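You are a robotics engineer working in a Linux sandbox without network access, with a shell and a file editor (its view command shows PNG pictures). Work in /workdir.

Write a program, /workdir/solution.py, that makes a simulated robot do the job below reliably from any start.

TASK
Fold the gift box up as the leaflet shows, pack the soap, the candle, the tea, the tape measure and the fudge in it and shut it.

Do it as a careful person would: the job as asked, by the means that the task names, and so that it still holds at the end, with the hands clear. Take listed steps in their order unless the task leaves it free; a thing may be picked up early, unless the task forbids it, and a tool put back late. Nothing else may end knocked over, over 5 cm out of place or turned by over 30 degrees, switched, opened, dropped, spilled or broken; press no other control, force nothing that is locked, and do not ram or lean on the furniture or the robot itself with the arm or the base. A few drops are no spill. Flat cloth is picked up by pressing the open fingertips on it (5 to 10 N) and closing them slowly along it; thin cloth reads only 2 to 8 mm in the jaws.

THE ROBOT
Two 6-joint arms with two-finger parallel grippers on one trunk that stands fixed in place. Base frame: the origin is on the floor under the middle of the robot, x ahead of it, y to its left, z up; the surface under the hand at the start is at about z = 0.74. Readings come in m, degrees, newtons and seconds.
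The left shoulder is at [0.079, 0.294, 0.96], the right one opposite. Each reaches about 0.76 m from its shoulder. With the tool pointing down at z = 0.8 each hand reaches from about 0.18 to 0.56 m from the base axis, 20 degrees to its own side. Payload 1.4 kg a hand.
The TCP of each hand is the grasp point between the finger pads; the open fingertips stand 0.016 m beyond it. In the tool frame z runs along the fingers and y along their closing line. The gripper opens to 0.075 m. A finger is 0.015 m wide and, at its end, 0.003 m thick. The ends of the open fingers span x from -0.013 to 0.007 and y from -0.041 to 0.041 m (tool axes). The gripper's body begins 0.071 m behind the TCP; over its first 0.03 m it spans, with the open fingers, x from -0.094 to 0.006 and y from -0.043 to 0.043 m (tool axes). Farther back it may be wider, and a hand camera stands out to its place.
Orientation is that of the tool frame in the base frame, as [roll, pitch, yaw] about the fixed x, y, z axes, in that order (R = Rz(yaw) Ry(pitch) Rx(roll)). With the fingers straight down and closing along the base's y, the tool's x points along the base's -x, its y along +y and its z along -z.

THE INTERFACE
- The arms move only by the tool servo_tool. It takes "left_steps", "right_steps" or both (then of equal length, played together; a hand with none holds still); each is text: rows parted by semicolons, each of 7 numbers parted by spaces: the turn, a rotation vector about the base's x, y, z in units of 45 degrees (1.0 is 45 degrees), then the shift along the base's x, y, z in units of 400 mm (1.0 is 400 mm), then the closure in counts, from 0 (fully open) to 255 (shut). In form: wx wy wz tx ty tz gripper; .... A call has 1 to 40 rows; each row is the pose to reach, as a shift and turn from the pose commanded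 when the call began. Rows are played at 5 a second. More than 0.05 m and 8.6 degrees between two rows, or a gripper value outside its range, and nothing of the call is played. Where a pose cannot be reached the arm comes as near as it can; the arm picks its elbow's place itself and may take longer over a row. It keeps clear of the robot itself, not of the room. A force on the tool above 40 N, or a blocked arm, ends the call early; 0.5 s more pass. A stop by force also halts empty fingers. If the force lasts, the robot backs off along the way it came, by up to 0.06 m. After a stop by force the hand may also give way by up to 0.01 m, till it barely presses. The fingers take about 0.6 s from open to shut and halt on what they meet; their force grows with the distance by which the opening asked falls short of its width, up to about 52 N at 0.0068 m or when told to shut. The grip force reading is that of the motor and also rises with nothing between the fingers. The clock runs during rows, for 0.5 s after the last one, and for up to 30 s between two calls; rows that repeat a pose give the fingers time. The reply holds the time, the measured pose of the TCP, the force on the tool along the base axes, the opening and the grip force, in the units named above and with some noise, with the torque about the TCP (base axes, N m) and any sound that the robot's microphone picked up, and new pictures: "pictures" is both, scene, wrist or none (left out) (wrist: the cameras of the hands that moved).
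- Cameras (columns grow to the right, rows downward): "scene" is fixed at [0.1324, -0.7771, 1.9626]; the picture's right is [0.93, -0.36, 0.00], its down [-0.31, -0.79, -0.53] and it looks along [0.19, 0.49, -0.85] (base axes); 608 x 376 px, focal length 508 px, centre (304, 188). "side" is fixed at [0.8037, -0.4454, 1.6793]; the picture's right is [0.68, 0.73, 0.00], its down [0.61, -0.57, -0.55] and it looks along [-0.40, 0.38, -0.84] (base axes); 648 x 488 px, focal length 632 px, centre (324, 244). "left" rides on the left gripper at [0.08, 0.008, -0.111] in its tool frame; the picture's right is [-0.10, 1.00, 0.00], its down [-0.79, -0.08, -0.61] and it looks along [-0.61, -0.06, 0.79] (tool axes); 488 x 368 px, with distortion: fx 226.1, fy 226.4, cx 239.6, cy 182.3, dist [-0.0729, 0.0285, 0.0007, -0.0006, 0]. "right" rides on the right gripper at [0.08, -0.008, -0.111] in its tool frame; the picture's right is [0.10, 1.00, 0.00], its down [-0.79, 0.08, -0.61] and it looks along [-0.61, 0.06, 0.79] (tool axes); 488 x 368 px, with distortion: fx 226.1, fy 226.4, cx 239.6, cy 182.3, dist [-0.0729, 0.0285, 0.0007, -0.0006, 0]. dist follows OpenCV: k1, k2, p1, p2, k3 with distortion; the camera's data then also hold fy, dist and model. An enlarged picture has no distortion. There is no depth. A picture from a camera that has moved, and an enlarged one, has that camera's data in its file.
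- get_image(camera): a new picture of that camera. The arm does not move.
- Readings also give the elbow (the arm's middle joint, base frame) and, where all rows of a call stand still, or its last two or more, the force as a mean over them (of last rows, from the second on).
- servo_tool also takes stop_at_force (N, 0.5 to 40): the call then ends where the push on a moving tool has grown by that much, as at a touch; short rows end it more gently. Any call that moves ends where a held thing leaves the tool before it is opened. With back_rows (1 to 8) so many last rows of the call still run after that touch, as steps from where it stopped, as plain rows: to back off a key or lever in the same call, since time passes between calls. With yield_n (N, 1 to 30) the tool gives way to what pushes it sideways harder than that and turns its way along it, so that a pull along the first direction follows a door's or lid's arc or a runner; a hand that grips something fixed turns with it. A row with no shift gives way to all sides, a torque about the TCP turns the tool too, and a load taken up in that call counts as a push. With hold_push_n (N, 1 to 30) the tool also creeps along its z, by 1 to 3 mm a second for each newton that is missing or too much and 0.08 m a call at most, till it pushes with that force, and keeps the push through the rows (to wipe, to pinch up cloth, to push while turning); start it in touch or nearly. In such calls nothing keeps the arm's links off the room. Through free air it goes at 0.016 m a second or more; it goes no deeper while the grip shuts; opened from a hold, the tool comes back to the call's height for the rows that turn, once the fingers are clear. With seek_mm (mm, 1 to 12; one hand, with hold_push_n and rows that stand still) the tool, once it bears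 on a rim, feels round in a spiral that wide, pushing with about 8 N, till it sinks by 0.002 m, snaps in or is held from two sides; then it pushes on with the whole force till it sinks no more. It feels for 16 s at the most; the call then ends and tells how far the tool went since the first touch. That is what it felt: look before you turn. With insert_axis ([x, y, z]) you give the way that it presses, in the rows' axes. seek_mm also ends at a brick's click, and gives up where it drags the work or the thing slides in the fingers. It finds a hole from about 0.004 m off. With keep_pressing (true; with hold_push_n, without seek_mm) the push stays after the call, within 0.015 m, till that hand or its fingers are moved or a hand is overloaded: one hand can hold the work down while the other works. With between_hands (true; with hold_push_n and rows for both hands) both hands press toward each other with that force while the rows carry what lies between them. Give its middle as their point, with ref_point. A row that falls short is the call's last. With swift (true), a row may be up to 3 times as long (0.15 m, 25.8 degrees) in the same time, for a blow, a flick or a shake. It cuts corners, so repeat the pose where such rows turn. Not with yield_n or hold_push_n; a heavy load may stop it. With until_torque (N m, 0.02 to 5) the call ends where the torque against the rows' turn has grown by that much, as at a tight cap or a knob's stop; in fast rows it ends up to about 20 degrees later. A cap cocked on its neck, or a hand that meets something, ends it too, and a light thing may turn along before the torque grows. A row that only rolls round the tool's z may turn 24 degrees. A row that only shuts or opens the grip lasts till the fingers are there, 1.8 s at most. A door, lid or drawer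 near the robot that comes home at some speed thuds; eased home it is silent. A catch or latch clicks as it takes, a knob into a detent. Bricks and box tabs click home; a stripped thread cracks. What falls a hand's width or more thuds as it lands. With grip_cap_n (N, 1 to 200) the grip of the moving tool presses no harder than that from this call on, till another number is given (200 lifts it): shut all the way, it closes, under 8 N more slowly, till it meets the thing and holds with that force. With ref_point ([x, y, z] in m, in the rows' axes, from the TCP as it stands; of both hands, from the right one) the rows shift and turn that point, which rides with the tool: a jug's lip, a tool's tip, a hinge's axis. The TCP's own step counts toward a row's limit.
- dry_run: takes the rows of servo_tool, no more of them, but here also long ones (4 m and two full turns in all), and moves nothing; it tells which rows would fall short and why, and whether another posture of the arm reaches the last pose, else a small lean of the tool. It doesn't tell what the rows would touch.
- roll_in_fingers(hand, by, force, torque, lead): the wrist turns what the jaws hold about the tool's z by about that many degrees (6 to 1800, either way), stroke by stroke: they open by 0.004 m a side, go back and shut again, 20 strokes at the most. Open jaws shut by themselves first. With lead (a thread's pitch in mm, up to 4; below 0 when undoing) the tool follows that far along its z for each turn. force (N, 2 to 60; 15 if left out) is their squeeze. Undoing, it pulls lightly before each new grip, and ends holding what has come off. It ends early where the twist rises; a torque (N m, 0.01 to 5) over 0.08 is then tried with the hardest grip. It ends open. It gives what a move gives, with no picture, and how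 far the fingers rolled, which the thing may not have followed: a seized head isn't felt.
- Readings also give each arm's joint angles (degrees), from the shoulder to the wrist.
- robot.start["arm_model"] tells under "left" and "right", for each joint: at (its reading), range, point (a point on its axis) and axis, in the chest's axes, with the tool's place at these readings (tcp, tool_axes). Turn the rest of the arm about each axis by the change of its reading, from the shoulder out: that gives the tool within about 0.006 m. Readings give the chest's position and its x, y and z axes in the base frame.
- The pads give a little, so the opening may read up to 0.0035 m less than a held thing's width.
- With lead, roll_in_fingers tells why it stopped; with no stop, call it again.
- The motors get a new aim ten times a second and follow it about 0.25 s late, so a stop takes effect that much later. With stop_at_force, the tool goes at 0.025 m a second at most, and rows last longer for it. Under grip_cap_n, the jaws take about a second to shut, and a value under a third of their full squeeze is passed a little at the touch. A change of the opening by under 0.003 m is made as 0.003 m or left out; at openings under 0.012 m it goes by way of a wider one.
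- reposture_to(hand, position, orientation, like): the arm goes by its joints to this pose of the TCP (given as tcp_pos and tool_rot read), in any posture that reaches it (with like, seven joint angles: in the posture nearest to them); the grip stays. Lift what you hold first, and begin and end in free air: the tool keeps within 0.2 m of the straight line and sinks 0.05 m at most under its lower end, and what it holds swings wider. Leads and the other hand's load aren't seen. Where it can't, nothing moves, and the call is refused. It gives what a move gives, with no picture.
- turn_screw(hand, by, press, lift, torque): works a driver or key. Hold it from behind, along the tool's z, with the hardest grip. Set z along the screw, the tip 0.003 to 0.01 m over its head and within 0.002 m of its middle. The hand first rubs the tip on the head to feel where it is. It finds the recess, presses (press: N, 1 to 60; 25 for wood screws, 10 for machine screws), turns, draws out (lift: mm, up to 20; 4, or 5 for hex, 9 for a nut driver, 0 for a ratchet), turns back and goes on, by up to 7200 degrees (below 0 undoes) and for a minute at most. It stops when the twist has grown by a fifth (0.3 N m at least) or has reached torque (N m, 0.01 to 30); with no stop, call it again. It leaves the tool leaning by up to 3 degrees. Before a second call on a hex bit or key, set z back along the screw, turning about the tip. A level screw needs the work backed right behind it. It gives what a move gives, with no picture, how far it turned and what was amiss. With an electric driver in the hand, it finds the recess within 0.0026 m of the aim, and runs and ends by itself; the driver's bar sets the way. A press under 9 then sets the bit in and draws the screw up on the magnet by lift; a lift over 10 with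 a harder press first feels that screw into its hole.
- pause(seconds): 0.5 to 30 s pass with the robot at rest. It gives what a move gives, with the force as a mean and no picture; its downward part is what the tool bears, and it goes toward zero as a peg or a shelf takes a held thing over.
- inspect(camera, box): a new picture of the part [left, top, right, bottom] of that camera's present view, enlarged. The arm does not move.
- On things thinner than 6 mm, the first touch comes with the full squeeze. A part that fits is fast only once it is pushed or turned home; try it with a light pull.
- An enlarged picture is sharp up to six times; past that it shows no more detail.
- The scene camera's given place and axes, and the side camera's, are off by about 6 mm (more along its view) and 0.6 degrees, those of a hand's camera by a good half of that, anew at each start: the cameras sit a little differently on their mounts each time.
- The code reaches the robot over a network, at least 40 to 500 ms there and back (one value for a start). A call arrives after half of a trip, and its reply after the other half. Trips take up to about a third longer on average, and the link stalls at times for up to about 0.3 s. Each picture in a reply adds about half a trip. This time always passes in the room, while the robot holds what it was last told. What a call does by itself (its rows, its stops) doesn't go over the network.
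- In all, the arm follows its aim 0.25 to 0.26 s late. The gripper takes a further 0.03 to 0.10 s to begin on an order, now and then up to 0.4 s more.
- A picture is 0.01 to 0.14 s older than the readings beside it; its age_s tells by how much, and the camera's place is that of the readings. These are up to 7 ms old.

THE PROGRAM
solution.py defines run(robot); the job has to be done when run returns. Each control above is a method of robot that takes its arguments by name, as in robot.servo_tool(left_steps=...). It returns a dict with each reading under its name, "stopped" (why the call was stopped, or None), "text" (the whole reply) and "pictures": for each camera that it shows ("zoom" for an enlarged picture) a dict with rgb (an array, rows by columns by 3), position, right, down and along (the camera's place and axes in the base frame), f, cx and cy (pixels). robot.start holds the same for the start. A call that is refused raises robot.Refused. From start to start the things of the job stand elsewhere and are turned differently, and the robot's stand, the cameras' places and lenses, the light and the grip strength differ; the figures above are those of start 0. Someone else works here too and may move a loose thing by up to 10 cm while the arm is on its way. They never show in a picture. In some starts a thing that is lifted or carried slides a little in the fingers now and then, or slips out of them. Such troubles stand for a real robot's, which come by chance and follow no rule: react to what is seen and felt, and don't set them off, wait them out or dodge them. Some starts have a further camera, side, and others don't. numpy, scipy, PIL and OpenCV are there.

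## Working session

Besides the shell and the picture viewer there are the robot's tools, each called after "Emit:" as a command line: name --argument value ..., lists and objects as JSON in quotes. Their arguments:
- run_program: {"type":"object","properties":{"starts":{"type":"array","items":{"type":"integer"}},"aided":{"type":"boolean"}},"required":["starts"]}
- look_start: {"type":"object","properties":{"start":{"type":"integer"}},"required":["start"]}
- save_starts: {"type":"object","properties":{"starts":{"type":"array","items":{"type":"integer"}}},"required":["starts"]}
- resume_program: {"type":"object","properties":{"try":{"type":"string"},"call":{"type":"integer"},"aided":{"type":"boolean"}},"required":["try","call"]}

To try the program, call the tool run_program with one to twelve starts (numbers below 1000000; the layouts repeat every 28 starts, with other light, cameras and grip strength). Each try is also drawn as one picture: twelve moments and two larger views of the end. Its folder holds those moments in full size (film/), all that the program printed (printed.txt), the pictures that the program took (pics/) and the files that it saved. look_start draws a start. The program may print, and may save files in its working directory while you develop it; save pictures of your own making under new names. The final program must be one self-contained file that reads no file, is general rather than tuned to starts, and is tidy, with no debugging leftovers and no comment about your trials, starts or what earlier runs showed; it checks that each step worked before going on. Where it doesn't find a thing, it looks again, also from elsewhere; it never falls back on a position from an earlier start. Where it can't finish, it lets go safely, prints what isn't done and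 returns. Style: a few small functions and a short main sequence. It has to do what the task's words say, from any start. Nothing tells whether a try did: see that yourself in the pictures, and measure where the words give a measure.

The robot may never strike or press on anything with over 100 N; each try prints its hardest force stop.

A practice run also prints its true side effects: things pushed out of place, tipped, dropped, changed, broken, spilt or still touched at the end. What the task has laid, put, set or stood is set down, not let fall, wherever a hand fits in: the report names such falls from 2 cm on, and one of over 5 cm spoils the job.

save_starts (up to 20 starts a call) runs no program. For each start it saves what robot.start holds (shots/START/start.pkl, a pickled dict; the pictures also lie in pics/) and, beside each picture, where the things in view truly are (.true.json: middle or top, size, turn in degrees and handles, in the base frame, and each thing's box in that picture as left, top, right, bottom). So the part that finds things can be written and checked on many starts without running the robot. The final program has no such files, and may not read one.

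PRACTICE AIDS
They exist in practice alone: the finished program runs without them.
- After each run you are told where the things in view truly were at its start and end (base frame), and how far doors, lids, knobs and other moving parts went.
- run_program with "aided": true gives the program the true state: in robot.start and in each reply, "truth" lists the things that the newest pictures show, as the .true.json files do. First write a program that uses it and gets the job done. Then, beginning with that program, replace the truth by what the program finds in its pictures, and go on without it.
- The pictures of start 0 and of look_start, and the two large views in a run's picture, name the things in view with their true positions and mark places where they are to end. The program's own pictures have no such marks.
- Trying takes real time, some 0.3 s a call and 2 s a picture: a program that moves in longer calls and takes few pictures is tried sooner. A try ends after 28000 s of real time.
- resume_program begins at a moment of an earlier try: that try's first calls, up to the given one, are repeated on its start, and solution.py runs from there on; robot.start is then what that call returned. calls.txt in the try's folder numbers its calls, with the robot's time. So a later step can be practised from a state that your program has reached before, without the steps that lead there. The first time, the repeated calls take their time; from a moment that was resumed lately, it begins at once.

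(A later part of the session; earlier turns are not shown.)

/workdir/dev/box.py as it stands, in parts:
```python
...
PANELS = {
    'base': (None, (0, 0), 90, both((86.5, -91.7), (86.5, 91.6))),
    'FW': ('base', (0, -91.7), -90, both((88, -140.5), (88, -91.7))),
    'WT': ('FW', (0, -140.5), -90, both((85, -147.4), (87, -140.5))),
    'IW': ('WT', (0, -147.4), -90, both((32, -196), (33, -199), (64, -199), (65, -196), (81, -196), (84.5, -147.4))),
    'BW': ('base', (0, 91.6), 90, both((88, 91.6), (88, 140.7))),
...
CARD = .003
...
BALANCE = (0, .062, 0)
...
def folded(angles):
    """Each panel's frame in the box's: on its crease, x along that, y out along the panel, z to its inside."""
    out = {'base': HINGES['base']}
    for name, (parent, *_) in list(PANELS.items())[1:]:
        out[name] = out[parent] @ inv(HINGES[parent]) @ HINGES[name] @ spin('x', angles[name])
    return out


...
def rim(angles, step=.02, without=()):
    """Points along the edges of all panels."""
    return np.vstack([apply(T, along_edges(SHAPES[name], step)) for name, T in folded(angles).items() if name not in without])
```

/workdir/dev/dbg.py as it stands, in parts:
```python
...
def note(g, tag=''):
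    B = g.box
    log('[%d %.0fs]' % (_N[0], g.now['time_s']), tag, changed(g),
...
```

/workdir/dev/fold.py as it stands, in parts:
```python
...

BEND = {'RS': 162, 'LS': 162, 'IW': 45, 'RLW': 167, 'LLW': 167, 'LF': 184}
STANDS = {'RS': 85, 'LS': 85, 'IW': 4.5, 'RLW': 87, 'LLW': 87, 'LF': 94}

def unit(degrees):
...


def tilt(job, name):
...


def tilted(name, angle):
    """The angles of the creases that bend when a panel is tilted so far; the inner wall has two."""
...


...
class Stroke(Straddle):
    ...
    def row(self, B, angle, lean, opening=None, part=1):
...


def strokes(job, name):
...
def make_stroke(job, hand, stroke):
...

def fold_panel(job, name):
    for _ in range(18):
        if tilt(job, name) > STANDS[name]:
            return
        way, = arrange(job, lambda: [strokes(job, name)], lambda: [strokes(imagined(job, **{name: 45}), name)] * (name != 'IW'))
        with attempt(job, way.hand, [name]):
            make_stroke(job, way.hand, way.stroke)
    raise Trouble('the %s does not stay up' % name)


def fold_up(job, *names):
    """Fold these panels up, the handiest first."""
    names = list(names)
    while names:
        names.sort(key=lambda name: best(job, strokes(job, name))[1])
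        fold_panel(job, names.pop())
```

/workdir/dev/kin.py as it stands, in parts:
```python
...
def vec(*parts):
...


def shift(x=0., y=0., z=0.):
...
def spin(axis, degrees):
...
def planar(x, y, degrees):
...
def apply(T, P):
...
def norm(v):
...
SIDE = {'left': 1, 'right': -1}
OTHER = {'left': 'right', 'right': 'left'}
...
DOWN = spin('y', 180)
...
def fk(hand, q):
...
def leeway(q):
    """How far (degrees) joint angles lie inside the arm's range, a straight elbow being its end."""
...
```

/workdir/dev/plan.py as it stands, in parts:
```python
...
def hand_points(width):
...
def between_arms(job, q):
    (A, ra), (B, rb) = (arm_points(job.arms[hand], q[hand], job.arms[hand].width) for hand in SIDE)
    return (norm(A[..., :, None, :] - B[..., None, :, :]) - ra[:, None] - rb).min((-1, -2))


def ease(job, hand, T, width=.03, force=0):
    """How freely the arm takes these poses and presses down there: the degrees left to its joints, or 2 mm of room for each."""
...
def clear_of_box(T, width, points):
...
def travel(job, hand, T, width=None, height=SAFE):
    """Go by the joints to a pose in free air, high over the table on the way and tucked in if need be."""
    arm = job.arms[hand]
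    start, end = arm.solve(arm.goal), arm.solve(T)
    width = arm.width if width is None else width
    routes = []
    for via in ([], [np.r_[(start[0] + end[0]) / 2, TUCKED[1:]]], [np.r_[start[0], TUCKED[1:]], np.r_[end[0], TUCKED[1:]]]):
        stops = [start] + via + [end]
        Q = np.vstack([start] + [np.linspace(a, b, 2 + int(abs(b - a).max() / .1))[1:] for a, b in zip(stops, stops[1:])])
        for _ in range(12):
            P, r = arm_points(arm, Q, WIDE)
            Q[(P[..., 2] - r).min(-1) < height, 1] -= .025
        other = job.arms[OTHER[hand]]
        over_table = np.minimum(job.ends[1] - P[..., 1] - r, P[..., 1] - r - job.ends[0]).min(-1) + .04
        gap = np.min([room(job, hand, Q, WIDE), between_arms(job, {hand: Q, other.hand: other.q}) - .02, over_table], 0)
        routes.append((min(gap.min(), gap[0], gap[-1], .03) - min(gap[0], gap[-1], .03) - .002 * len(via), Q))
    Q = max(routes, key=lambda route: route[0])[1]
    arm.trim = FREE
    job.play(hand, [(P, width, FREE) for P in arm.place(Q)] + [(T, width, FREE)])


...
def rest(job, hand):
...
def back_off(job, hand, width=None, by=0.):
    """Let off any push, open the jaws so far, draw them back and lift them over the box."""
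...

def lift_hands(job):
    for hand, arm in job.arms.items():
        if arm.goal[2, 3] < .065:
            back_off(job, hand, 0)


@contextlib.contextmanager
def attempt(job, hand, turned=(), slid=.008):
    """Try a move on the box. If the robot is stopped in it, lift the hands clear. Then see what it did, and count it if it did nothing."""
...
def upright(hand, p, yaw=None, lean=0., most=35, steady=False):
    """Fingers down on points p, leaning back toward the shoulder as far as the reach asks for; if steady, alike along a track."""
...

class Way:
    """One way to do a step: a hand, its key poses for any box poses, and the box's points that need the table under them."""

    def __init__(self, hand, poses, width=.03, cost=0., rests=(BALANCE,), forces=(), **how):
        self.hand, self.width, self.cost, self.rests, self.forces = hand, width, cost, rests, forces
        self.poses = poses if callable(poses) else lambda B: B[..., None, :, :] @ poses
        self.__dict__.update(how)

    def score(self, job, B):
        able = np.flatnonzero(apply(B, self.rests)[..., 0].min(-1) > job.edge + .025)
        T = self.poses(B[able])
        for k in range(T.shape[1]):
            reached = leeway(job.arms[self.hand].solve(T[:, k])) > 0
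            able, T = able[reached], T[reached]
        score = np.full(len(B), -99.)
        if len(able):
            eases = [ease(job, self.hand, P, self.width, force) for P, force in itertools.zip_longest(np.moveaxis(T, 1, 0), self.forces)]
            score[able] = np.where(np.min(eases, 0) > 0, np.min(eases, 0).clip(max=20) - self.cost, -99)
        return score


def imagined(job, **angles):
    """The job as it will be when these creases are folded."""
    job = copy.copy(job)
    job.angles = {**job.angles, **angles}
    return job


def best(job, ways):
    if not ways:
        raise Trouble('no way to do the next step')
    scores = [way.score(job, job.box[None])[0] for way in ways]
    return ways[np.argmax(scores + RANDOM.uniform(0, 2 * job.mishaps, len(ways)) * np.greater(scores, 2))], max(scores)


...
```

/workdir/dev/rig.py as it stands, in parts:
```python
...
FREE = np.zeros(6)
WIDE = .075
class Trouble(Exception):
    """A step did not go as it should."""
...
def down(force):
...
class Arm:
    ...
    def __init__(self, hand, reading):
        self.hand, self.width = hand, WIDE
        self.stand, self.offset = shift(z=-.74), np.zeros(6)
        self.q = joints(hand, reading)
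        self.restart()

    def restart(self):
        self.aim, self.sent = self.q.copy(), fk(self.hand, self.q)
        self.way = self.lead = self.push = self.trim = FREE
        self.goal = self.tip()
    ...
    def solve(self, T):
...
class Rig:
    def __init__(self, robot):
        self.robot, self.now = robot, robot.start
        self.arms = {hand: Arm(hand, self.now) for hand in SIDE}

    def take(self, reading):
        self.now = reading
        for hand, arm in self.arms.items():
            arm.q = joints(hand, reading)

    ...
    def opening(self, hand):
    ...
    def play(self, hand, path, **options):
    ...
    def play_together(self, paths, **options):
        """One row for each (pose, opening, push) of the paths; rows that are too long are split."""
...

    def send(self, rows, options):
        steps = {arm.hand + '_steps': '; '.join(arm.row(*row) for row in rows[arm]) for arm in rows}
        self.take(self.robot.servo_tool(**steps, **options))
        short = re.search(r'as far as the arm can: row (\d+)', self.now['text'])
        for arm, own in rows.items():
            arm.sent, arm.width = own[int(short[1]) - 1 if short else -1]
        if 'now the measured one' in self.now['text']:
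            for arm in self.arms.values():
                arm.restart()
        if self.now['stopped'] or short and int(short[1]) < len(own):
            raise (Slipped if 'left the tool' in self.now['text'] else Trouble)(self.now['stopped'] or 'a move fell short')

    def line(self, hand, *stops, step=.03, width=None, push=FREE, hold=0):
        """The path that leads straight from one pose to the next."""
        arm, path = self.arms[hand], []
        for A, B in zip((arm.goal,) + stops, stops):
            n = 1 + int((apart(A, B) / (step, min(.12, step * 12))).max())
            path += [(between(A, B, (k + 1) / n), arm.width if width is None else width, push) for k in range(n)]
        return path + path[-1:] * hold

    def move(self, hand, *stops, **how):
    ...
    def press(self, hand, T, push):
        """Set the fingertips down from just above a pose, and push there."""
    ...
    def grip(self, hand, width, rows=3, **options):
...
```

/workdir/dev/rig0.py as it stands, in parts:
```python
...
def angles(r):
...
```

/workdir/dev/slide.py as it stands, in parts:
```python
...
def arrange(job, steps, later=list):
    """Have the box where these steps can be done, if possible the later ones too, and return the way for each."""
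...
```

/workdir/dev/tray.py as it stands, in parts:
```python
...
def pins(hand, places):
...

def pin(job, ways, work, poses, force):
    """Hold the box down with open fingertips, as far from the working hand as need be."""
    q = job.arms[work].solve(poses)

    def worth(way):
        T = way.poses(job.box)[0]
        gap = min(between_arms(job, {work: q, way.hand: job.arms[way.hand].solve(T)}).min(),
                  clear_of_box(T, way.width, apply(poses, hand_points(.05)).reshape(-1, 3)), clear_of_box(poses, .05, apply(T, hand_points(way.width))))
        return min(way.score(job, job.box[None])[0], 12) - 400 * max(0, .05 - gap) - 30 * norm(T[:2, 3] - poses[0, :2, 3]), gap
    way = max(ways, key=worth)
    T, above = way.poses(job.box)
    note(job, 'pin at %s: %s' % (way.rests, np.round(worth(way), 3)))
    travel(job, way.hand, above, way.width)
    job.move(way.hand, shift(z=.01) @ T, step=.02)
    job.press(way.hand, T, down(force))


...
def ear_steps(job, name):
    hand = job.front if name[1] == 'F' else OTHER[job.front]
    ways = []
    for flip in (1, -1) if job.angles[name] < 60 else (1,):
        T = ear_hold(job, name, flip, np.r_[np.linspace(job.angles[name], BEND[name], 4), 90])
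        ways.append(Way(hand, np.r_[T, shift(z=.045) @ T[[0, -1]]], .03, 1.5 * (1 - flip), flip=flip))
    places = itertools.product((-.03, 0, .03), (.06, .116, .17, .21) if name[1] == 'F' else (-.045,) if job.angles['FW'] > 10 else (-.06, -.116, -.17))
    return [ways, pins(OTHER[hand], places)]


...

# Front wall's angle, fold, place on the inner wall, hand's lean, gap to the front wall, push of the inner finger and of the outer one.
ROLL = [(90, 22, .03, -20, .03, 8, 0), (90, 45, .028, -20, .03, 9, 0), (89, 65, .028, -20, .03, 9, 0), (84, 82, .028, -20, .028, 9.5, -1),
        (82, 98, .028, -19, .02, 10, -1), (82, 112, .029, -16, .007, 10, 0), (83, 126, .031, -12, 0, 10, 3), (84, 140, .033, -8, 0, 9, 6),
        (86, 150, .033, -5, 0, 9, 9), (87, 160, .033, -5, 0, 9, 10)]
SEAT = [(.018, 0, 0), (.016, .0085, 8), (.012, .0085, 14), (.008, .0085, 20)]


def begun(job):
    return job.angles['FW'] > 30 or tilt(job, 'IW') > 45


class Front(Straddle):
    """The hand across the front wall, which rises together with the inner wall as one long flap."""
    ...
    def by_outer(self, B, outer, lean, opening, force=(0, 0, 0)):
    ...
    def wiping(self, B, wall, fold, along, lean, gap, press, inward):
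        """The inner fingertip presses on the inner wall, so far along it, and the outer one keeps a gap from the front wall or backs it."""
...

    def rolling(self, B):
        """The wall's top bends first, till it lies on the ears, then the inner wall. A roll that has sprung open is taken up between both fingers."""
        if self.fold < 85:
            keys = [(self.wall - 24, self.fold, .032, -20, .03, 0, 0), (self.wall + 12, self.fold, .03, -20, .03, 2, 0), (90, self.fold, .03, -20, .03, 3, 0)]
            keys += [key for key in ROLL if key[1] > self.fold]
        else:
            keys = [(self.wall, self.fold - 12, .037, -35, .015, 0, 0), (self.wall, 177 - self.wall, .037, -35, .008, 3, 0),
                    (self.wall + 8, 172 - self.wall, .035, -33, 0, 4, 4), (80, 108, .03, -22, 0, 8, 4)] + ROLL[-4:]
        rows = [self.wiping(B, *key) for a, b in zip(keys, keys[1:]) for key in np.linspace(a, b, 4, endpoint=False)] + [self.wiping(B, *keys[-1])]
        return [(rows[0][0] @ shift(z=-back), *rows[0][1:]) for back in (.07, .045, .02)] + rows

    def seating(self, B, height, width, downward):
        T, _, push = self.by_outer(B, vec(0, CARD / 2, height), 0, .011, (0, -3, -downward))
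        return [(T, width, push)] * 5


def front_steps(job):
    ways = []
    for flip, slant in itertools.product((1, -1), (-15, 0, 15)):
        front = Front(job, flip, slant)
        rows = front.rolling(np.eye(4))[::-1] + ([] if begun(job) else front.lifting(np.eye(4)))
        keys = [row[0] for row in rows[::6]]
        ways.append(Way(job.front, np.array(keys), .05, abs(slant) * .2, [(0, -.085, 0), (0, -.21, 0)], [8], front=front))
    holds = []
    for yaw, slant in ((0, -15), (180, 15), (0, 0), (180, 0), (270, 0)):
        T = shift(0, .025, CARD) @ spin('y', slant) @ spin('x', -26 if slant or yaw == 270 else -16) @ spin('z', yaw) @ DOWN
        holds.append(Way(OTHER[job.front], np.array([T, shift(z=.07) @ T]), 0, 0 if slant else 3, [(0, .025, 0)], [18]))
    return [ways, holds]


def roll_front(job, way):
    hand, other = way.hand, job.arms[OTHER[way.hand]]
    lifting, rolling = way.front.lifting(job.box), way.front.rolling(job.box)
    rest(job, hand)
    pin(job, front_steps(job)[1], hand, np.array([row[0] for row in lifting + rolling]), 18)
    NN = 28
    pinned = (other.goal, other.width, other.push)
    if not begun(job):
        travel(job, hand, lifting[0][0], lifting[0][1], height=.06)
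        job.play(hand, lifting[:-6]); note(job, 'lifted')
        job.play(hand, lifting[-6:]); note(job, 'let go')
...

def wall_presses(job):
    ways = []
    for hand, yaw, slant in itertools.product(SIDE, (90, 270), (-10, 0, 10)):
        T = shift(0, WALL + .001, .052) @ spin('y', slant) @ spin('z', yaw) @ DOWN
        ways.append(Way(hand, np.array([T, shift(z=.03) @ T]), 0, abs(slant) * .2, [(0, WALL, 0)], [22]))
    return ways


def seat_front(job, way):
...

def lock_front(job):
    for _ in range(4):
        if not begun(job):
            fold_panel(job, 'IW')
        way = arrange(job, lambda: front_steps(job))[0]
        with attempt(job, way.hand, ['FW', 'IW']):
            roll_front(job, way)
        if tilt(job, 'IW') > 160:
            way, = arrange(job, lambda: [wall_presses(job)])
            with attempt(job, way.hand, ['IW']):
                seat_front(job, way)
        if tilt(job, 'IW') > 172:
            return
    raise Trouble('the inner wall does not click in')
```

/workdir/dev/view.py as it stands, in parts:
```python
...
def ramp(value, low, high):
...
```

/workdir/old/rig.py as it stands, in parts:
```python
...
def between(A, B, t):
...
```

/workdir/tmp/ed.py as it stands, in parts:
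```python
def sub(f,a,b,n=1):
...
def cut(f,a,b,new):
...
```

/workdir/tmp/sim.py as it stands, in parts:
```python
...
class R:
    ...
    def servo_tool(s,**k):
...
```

```bash
cd /workdir; cp -r dev /tmp/dev_087; cat tmp/ed.py; grep -n "def floor_under" -A8 dev/*.py; cat > tmp/p.py <<'EOF'
exec(open('/workdir/tmp/ed.py').read())
# ---- rig
sub('rig.py', """        self.robot, self.now = robot, robot.start
""", """        self.robot, self.now, self.clicks = robot, robot.start, 0
""")
sub('rig.py', """        self.now = reading
        for hand""", """        self.now = reading
        self.clicks += ''.join(re.findall('heard:.*', reading['text'])).count('click')
        for hand""")
cut('rig.py', "    def send(self, rows, options):", "    def line(self", '''    def send(self, rows, options):
        steps = {arm.hand + '_steps': '; '.join(arm.row(*row) for row in rows[arm]) for arm in rows}
        try:
            self.take(self.robot.servo_tool(**steps, **options))
        except self.robot.Refused as refusal:
            for arm in rows:
                arm.restart(arm.sent)
            raise Trouble(str(refusal))
        short = re.search(r'as far as the arm can: row (\\d+)', self.now['text'])
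        for arm, own in rows.items():
            arm.sent, arm.width = own[int(short[1]) - 1 if short else -1]
        if 'now the measured one' in self.now['text']:
            for arm in self.arms.values():
                arm.restart(fk(arm.hand, arm.q))
        if self.now['stopped'] or short and int(short[1]) < len(own):
            for arm in rows:
                arm.restart(arm.sent)
            raise (Slipped if 'left the tool' in self.now['text'] else Trouble)(self.now['stopped'] or 'a move fell short')

''')
sub('rig.py', """        self.restart()

    def restart(self):
        self.aim, self.sent = self.q.copy(), fk(self.hand, self.q)
""", """        self.restart(fk(hand, self.q))

    def restart(self, sent):
        self.aim, self.sent = self.q.copy(), sent
""")
# ---- plan
sub('plan.py', """    return (norm(A[..., :, None, :] - B[..., None, :, :]) - ra[:, None] - rb).min((-1, -2))
""", """    squares = (A * A).sum(-1)[..., :, None] + (B * B).sum(-1)[..., None, :] - 2 * A @ np.swapaxes(B, -1, -2)
    return (np.sqrt(abs(squares)) - ra[:, None] - rb).min((-1, -2))
""")
sub('plan.py', """    width = arm.width if width is None else width
    routes = []""", """    width, height = arm.width if width is None else width, max(height, rim(job.angles)[:, 2].max() + .012)
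    routes = []""")
cut('plan.py', "def lift_hands(job):", "@contextlib", '''def lift_hands(job):
    for hand in 2 * list(SIDE):
        if job.arms[hand].goal[2, 3] < .065:
            with contextlib.suppress(Trouble):
                back_off(job, hand, 0)


''')
cut('plan.py', "class Way:", "def imagined", '''class Way:
    """One way to do a step: a hand, its key poses for any box poses, the box's points that need the table under them,
    and the ways in which the other hand might hold the box meanwhile."""

    def __init__(self, hand, poses, width=.03, cost=0., rests=(BALANCE,), forces=(), holds=(), **how):
        self.hand, self.width, self.cost, self.rests, self.forces, self.holds = hand, width, cost, rests, forces, holds
        self.poses = poses if callable(poses) else lambda B: B[..., None, :, :] @ poses
        self.__dict__.update(how)

    def score(self, job, B):
        able = np.flatnonzero(apply(B, self.rests)[..., 0].min(-1) > job.edge + .025)
        T = self.poses(B[able])
        for k in range(T.shape[1]):
            reached = leeway(job.arms[self.hand].solve(T[:, k])) > 0
            able, T = able[reached], T[reached]
        score = np.full(len(B), -99.)
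        if len(able):
            eases = [ease(job, self.hand, P, self.width, force) for P, force in itertools.zip_longest(np.moveaxis(T, 1, 0), self.forces)]
            score[able] = np.where(np.min(eases, 0) > 0, np.min(eases, 0).clip(max=20) - self.cost, -99)
        able = score > -99
        if self.holds and able.any():
            score[able] = np.minimum(score[able], np.max([self.beside(job, hold, B[able]) for hold in self.holds], 0))
        return score

    def beside(self, job, hold, B):
        """How well a hold of the other hand goes with this way."""
        score = hold.score(job, B)
        able = score > -99
        gap = between_arms(job, {way.hand: job.arms[way.hand].solve(way.poses(B[able])[:, :n]) for way, n in ((self, None), (hold, 1))}).min(-1)
        score[able] = np.where(gap > .012, np.minimum(score[able], (gap - .012) / .002), -99)
        return score


''')
# ---- fold
sub('fold.py', "'LF': 184}", "'LF': 124}")
sub('fold.py', "'LF': 94}", "'LF': 52}")
cut('fold.py', "def fold_panel(job, name):", "def fold_up", '''def fold_panel(job, name):
    whole = 0
    for _ in range(18):
        if tilt(job, name) > STANDS[name] * (.95 if whole > 1 else 1):
            return
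        way, = arrange(job, lambda: [strokes(job, name)], lambda: [strokes(imagined(job, **{name: 45}), name)] * (name != 'IW'))
        with attempt(job, way.hand, [name]):
            make_stroke(job, way.hand, way.stroke)
            whole += way.stroke.steps[-1][0] > BEND[name] - 4
    raise Trouble('the panel %s does not stay up' % name)


''')
# ---- tray
cut('tray.py', "def pin(job, ways", "# Front wall's angle", '''def pin(job, work, poses, force):
    """Hold the box down with the other hand's fingertips, as far from the working hand as need be."""
    def worth(way):
        T = way.poses(job.box)[0]
        gap = min(clear_of_box(T, way.width, apply(poses, hand_points(.05)).reshape(-1, 3)), clear_of_box(poses, .05, apply(T, hand_points(way.width))))
        return min(work.beside(job, way, job.box[None])[0], 12) - 400 * max(0, .05 - gap), gap
    way = max(work.holds, key=worth)
    T, above = way.poses(job.box)
    note(job, 'pin at %s: %s' % (way.rests, np.round(worth(way), 3)))
    rest(job, work.hand)
    travel(job, way.hand, above, way.width)
    job.move(way.hand, shift(z=.01) @ T, step=.02)
    job.press(way.hand, T, down(force))


def ear_hold(job, name, flip, angles):
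    """Poses that hold an ear by its faces from above, its side wall upright. A hand that bulges toward the crease keeps farther off."""
    E = np.array([folded({**job.angles, PANELS[name][0]: 90, name: angle})[name] for angle in angles])
    along, height, slant = (.044, .025, 0) if flip > 0 else (.05, .029, -12)
    return planar(*apply(E, (0, along, 0))[:, :2].T, np.degrees(np.arctan2(flip * E[:, 1, 1], flip * E[:, 0, 1]))) @ shift(z=height) @ spin('y', slant) @ DOWN


def ear_turns(job, name):
    hand = job.front if name[1] == 'F' else OTHER[job.front]
    places = itertools.product((-.03, .03), (.17, .22) if name[1] == 'F' else (-.045,) if job.angles['FW'] > 10 else (-.17,))
    ways = []
    for flip in (1, -1) if job.angles[name] < 60 else (1,):
        T = ear_hold(job, name, flip, np.r_[np.linspace(job.angles[name], BEND[name], 4), 90])
        ways.append(Way(hand, np.r_[T, shift(z=.045) @ T[[0, -1]]], .03, 1.5 * (1 - flip), holds=pins(OTHER[hand], places), flip=flip))
    return ways


def turn_ear(job, name, way):
    hand = way.hand
    T = job.box @ ear_hold(job, name, way.flip, np.r_[np.arange(job.angles[name], BEND[name], 6), [BEND[name]] * 10, np.linspace(BEND[name], 96, 10)])
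    pin(job, way, T, 14)
    seen, upright_ = (apply(job.box @ folded({**job.angles, **side})[name], (0, .044, 0)) for side in ({}, {PANELS[name][0]: 90}))
    over = shift(*2 * (seen - upright_)[:2]) @ T[0]
    travel(job, hand, shift(z=.05) @ over, .065)
    job.move(hand, over, step=.015)
    job.play(hand, [(between(over, T[0], t), .065 * (1 - t), FREE) for t in (.2, .4, .6, .8, 1, 1)], grip_cap_n=20)
    job.grip(hand, 0, 4)
    note(job, 'holds %s flip %d' % (name, way.flip))
    if job.opening(hand) < .001:
        raise Trouble('the ear is not between the fingers')
    job.play(hand, [(P, 0, FREE) for P in T[:-10]]); note(job, 'top')
    job.angles[name] = 88
    job.play(hand, [(P, 0, FREE) for P in T[-10:]])
    back_off(job, hand, .035)
    back_off(job, OTHER[hand])


def fold_ear(job, name, later):
    for turns in range(5):
        if job.angles[name] > STANDS[name] - 2 * max(0, turns - 1):
            return
        way, = arrange(job, lambda: [ear_turns(job, name)], lambda: [ear_turns(job, other) for other in later])
        with attempt(job, way.hand, [name]):
            turn_ear(job, name, way)
    raise Trouble('the ear %s does not stay in' % name)


def fold_ears(job):
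    for name, *later in (('RFE', 'LFE'), ('LFE',), ('RBE', 'LBE'), ('LBE',)):
        fold_ear(job, name, later)


''')
sub('tray.py', "    ways = []\n    for flip in (1, -1) if job", "    ways, holds = [], pins(OTHER[hand], places)\n    for flip in (1, -1) if job")
sub('tray.py', "holds=pins(OTHER[hand], places), flip=flip", "holds=holds, flip=flip")
cut('tray.py', "ROLL = [", "def begun", '''ROLL = [(90, 22, .03, -20, .03, 8, 0), (90, 45, .028, -20, .03, 9, 0), (89, 65, .028, -20, .03, 9, 0), (84, 82, .028, -20, .028, 9.5, -1),
        (82, 98, .028, -19, .02, 10, -1), (82, 112, .029, -16, .007, 10, 0), (83, 126, .031, -12, 0, 10, 3), (84, 140, .033, -8, 0, 9, 6),
        (86, 150, .036, -5, 0, 9, 9)]


''')
cut('tray.py', "    def rolling(self, B):", "def wall_presses", '''    def rolling(self, B):
        """The wall's top bends first, till it lies on the ears, then the inner wall. A roll that has sprung open is first stood up by the outer finger."""
        if self.fold < 50:
            keys = [(self.wall - 24, self.fold, .032, -20, .03, 0, 0), (self.wall + 12, self.fold, .03, -20, .03, 2, 0), (90, self.fold, .03, -20, .03, 3, 0)]
            rows, keys = [], keys + [key for key in ROLL if key[1] > self.fold]
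        else:
            rows = [self.by_outer(B, .04 * unit(angle) + CARD / 2 * unit(angle - 90), np.interp(angle, (50, 90), (-35, -22)), WIDE, 4 * ramp(angle, self.wall, 90) * unit(angle + 90))
                    for angle in np.arange(self.wall - 22, 91, 4)]
            keys = [(90, self.fold - 20, .03, -22, 0, 0, 4)] + [(*key[:4], 0, key[5], max(3, key[6])) for key in ROLL if key[1] > self.fold]
        rows += [self.wiping(B, *key) for a, b in zip(keys, keys[1:]) for key in np.linspace(a, b, 4, endpoint=False)] + [self.wiping(B, *keys[-1])]
        return [(rows[0][0] @ shift(z=-back), *rows[0][1:]) for back in (.07, .045, .02)] + rows

    def pinching(self, B, *keys):
        """Upright fingers on both sides of the rolled wall, for each opening, height and push down."""
        rows = [self.by_outer(B, vec(0, CARD / 2, height), 0, max(width, .011), (0, -3, -downward)) for width, height, downward in keys]
        return [(T, key[0], push) for (T, _, push), key in zip(rows, keys)]


def front_rolls(job):
    ways, holds = [], []
    for yaw, slant in ((0, -15), (180, 15), (0, 0), (180, 0), (270, 0)):
        T = shift(0, .025, CARD) @ spin('y', slant) @ spin('x', -26 if slant or yaw == 270 else -16) @ spin('z', yaw) @ DOWN
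        holds.append(Way(OTHER[job.front], np.array([T, shift(z=.07) @ T]), 0, 0 if slant else 3, [(0, .025, 0)], [18]))
    for flip, slant in itertools.product((1, -1), (-15, 0, 15)):
        front = Front(job, flip, slant)
        rows = front.pinching(np.eye(4), (.02, .004, 0)) + front.rolling(np.eye(4))[::-1] + ([] if begun(job) else front.lifting(np.eye(4)))
        ways.append(Way(job.front, np.array([row[0] for row in rows[::6]]), .05, abs(slant) * .2, [(0, -.085, 0), (0, -.21, 0)], [14], holds, front=front))
    return ways


def roll_front(job, way):
    """Roll the inner wall over till its tabs meet the floor, then pinch it at its foot, which brings the tabs over their slots."""
    hand, other, front = way.hand, job.arms[OTHER[way.hand]], way.front
    lifting, rolling = front.lifting(job.box), front.rolling(job.box)
    pin(job, way, np.array([row[0] for row in lifting + rolling]), 18)
    pinned = other.goal, other.width, other.push

    def work(rows, cap):
        with contextlib.suppress(Slipped):
            job.play_together({hand: rows, other.hand: [pinned] * len(rows)}, grip_cap_n=cap)
        note(job, 'rolling')

    if not begun(job):
        travel(job, hand, lifting[0][0], lifting[0][1], height=.06)
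        job.play(hand, lifting); note(job, 'let go')
        job.angles.update(tilted('IW', 12), FW=44)
    travel(job, hand, rolling[0][0], rolling[0][1], height=.08)
    job.play(hand, rolling[:-24], grip_cap_n=14); note(job, 'rolled')
    job.angles.update(tilted('IW', 93), FW=50)
    for k in range(-24, 0, 4):
        work(rolling[k:][:4] + [rolling[k + 3]], 14)
    for _ in range(3):
        work(front.pinching(job.box, *((.031, .005, force) for force in (4, 8, 12, 16, 16, 16))), 200)
        work(front.pinching(job.box, *((width, .005, 1) for width in (.026, .02, .014, 0, 0, 0, 0, 0))), 200)
        if job.opening(hand) < .013:
            break
    if not .0065 < job.opening(hand) < .013:
        raise Trouble('the front wall is not between the fingers')
    job.angles.update(tilted('IW', 178), FW=89, RS=89, LS=89, RFE=90, LFE=90)
    work(front.pinching(job.box, *[(.013, .02, 0)] * 4, *[(.0085, .02, 0)] * 3, *[(.0085, .01, 8)] * 3, *[(.0085, .008, 14)] * 3), 40)
    back_off(job, hand, .03)
    back_off(job, other.hand)


''')
s = open('/workdir/dev/tray.py').read()
s = s[:s.index('def lock_front(job):')] + '''def lock_front(job):
    for _ in range(6):
        if tilt(job, 'IW') < 160:
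            if not begun(job):
                fold_panel(job, 'IW')
            way, = arrange(job, lambda: [front_rolls(job)])
            with attempt(job, way.hand, ['FW', 'IW']):
                roll_front(job, way)
        else:
            way, = arrange(job, lambda: [wall_presses(job)])
            with attempt(job, way.hand, ['FW', 'IW']):
                seat_front(job, way)
        if job.clicks:
            job.angles.update(FW=90, WT=90, IW=90)
            return
    if tilt(job, 'IW') < 170:
        raise Trouble('the inner wall does not click in')
'''
open('/workdir/dev/tray.py', 'w').write(s)
EOF
python3 tmp/p.py
```

```text
def sub(f,a,b,n=1):
    s=open('/workdir/dev/'+f).read(); assert a in s,(f,a); open('/workdir/dev/'+f,'w').write(s.replace(a,b) if n==0 else s.replace(a,b,n))
def cut(f,a,b,new):
    s=open('/workdir/dev/'+f).read(); i=s.index(a); j=s.index(b,i) if b else len(s); open('/workdir/dev/'+f,'w').write(s[:i]+new+s[j:])
dev/find.py:69:def floor_under(job, T):
dev/find.py-70-    """The height of what a thing lies on: the card or the table."""
dev/find.py-71-    return CARD * (panel_at((inv(job.box) @ T)[..., :3, 3]) == 0)
dev/find.py-72-
dev/find.py-73-
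dev/find.py-74-def on_table(sight, views, P):
dev/find.py-75-    """For points of the table's plane, how many views more show wood there than something grey or white."""
dev/find.py-76-    votes = 0
dev/find.py-77-    for view in views:
```

```bash
cd /workdir; cat parts.txt; wc -l dev/*.py; cat dev/lid.py dev/job.py; cat tmp/e_all.py
```

```text
dev/kin.py dev/rig.py dev/box.py dev/things.py dev/view.py dev/sight.py dev/find.py dev/plan.py dev/look.py dev/slide.py dev/fold.py dev/tray.py dev/pack.py dev/lid.py dev/job.py dev/dbg.py tmp/e.py
    19 dev/aid.py
    52 dev/box.py
   137 dev/dbg.py
    34 dev/fake.py
   101 dev/find.py
   145 dev/fold.py
    12 dev/job.py
   149 dev/kin.py
   144 dev/lid.py
   146 dev/look.py
    77 dev/model0.py
   175 dev/pack.py
   252 dev/plan.py
   187 dev/rig.py
    54 dev/rig0.py
   228 dev/sight.py
   125 dev/slide.py
    29 dev/things.py
   221 dev/tray.py
    63 dev/view.py
  2350 total


# ---------------------------------------------------------------- shutting the lid

HANDOVER = 150


def swung(job, angle):
    """The panels' frames with the lid swung up so far from the table, 180 being shut."""
    back = np.interp(angle, (0, 40, 95, 130, 150, 180), (0, 27, 62, 80, 85, 88))
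    return folded({**job.angles, 'BW': back, 'LID': angle - back})


def swing(job):
    return job.angles['BW'] + job.angles['LID']


def wall_holds(job):
    ways = []
    for yaw, slant in itertools.product((0, 180), (-24, -12, 0, 12, 24)):
        T = shift(0, WALL, .027) @ spin('y', slant) @ spin('z', yaw) @ DOWN
        ways.append(Way(job.front, np.array([T, shift(z=.055) @ T]), .04, abs(slant) * .1, [(0, WALL, 0)], [8]))
    return ways


def flap_hold(job, angle, yaw, slant):
    return swung(job, angle)['LF'] @ shift(y=.017) @ spin('x', 90) @ spin('z', yaw) @ spin('y', slant)


def flap_lifts(job):
    ways = []
    for yaw, slant, top in itertools.product((0, 180), (-30, -15, 0, 15), (63, 54, 45)):
        T = np.array([flap_hold(job, angle, yaw, slant) for angle in (0, top / 2, top)])
        ways.append(Way(OTHER[job.front], np.r_[T, T[:2] @ shift(z=-.05)], .04, abs(slant) * .1 + (63 - top) * .3, grip=(yaw, slant), top=top))
    return ways


def from_behind(tip, lean, yaw, slant):
    return pose(tip) @ spin('x', -lean) @ spin('y', slant) @ spin('z', yaw) @ DOWN


def behind_lid(job, B, angle, grip):
    """The shut fingers on the lid's outside. They slide toward its crease as it comes over, which keeps the box from tipping."""
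    L = swung(job, angle)['LID']
    along, lean = np.interp(angle, (0, 100, HANDOVER), (.148, .148, .08)), np.interp(angle, (30, 90), (42, 30))
    tip = apply(L, (0, along, -CARD / 2 - .003 * np.cos(np.radians(angle / 2))))
    return B @ from_behind(tip, lean, *grip), 0, np.r_[.2 / along * np.clip(angle / HANDOVER, 0, 1) * (B @ L)[:3, 2], 0, 0, 0]


def behind_box(B, grip, gap, force=0., height=.032):
    return B @ from_behind((0, .098 + gap, height), 30, *grip), 0, np.r_[-force * B[:3, 1], 0, 0, 0]


def lid_sweeps(job):
    ways = []
    for grip in itertools.product((0, 90, 180, 270), (-30, -15, 0, 15, 30)):
        T = np.array([behind_lid(job, np.eye(4), angle, grip)[0] for angle in (6, 45, 90, 120, HANDOVER)] + [behind_box(np.eye(4), grip, 0)[0]])
        ways.append(Way(OTHER[job.front], np.r_[T, T[:2] @ shift(z=-.06)], 0, abs(grip[1]) * .05, grip=grip))
    return ways


def astride_edge(job, B, grip, angle, out, tuck=0., press=1.5, lean=20):
    """The open hand across the lid's front edge: one fingertip on the lid, the other before the flap, so far out from its crease."""
    L = B @ swung(job, angle)['LID'] @ shift(0, WIDTH['LID'] + out - .07, -CARD / 2)
    T = L @ spin('x', lean) @ shift(y=WIDE / 2) @ spin('y', grip[1]) @ spin('z', grip[0])
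    return T, WIDE, wrench(T, (apply(L @ spin('x', lean), (0, WIDE, 0)), -tuck * L[:3, 1]), (L[:3, 3], press * L[:3, 2]))


def flap_tucks(job):
    ways = []
    for grip in itertools.product((0, 180), (-30, -15, 0, 15, 30)):
        T = np.array([astride_edge(job, np.eye(4), grip, *key)[0] for key in ((180, .005, 0, 0, -6), (172, -.008), (HANDOVER, .03))])
        ways.append(Way(job.front, np.r_[T, shift(z=.04) @ T[-1:]], WIDE, abs(grip[1]) * .1, forces=[12], grip=grip))
    return ways


def hold_wall(job, way):
    T, above = way.poses(job.box)
    travel(job, way.hand, above, way.width)
    job.move(way.hand, T, step=.012)
    job.grip(way.hand, 0, 5, grip_cap_n=40)
    job.play(way.hand, [(T, 0, down(force)) for force in (2, 4, 6, 6)])
    note(job, 'holds wall')


def lift_lid(job, way):
    T = np.array([job.box @ flap_hold(job, angle, *way.grip) for angle in np.arange(0, way.top + 1, 3)])
    travel(job, way.hand, T[0] @ shift(z=-.055), .04)
    job.move(way.hand, T[0], step=.012)
    job.grip(way.hand, 0, 5, grip_cap_n=20)
    job.play(way.hand, [(P, 0, FREE) for P in T] + [(T[-1], 0, FREE)] * 3); note(job, 'lifted')
    job.play(way.hand, [(P, 0, FREE) for P in T[:int(.35 * len(T)):-2]])
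    back_off(job, way.hand, .05, .055)


def sweep_lid(job, way, holder):
    hand = way.hand
    rows = {angle: behind_lid(job, job.box, angle, way.grip) for angle in range(6, HANDOVER + 1, 3)}
    T = rows[6][0]
    travel(job, hand, job.box @ shift(0, .07, .08) @ inv(job.box) @ T, 0, height=.07)
    job.move(hand, job.box @ shift(0, .06, 0) @ inv(job.box) @ T, T, step=.02)
    job.play(hand, [row for angle, row in rows.items() if angle < 118]); note(job, 'swept')
    arm = job.arms[holder]
    job.play(holder, [(arm.goal, 0, FREE)] * 2 + [(arm.goal, .03, FREE)] * 3, grip_cap_n=200)
    job.move(holder, shift(z=.035) @ arm.goal, job.box @ shift(0, -.1, .06) @ inv(job.box) @ arm.goal, step=.015)
    rest(job, holder)
    job.play(hand, [row for angle, row in rows.items() if angle > 118]); note(job, 'swept')


def tuck_flap(job, way, sweep):
    """One hand takes the lid over, folds the flap in and lowers it behind the front wall, while the other backs the box."""
    hand, B = way.hand, job.box
    edge = lambda *key: astride_edge(job, B, way.grip, *key)
    flap = np.radians(job.angles['LF'])
    meets = .025 / np.tan(flap) + .002
    clear = .04 * np.cos(flap) + .016
    travel(job, hand, shift(z=.04) @ edge(HANDOVER, clear)[0], WIDE, height=.12)
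    job.play(hand, job.line(hand, edge(HANDOVER, clear)[0], step=.01) + [edge(angle, clear) for angle in np.linspace(HANDOVER, 162, 6)])
    fixed_view(job, at=(0, -.05, .08), w=100); note(job, 'taken over')
    job.move(sweep.hand, shift(z=.02) @ job.arms[sweep.hand].goal, behind_box(B, sweep.grip, .02, 0, .085)[0], behind_box(B, sweep.grip, .015)[0], step=.02)
    keys = [(162, clear, 0, 1.5, 20), (162, meets, 0, 1.5, 20), (162, -.008, 8, 1.5, 20), (162, -.008, 10, 1.5, 20), (172, -.008, 10, 2, 20),
            (173, -.004, 0, 4, 20), (173, .005, 0, 5, -6), (181, .005, 0, 8, -6), (181, .005, 0, 12, -6)]
    for k, (a, b) in enumerate(zip(keys, keys[1:])):
        steps = np.linspace(a, b, 7)[1:]
        job.play_together({hand: [edge(*key) for key in steps], sweep.hand: [behind_box(B, sweep.grip, 0, key[2]) for key in steps]})
        fixed_view(job, at=(0, -.05, .06), w=100); note(job, 'key %d' % k)
    job.play(hand, [edge(180, .005, 0, f, -6) for f in (8, 4, 0)] + job.line(hand, shift(z=.05) @ edge(180, .005, 0, 0, -6)[0], step=.008, hold=2)); note(job, 'up')
    job.move(sweep.hand, behind_box(B, sweep.grip, .02)[0], behind_box(B, sweep.grip, .03, 0, .09)[0], step=.015)
    for own in SIDE:
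        rest(job, own)
    fixed_view(job, at=(0, 0, .04), w=100); note(job, 'end')
    job.wait(20)
    fixed_view(job, at=(0, 0, .04), w=100); log(true_angles(job.now))


def shut_lid(job):
    hold, lift, sweep, tuck = arrange(job, lambda: [wall_holds(job), flap_lifts(job), lid_sweeps(job), flap_tucks(job)])
    log('lift', lift.grip, lift.top, 'sweep', sweep.grip, 'tuck', tuck.grip)
    hold_wall(job, hold)
    lift_lid(job, lift)
    look_at_box(job, lift.hand, {'BW': 20, 'LID': 0})
    sweep_lid(job, sweep, hold.hand)
    checkpoint(job, str(_N[0]), 0); log('SWEPT', _N[0])
    tuck_flap(job, tuck, sweep)


class Job(Rig):
    """The robot, and what it knows of the table and all that is on it."""

    def __init__(self, robot):
        super().__init__(robot)
        self.sight, self.gains = Sight(robot.start), {}
        eye = np.subtract(robot.start['pictures']['scene']['position'], (0, 0, .74))
        self.aside = {hand: out_of_sight(arm, eye) for hand, arm in self.arms.items()}
        self.angles = dict.fromkeys(PANELS, 0.)
        self.things, self.mishaps = {}, 0


def run(robot):
    stages(robot, ALL)
```

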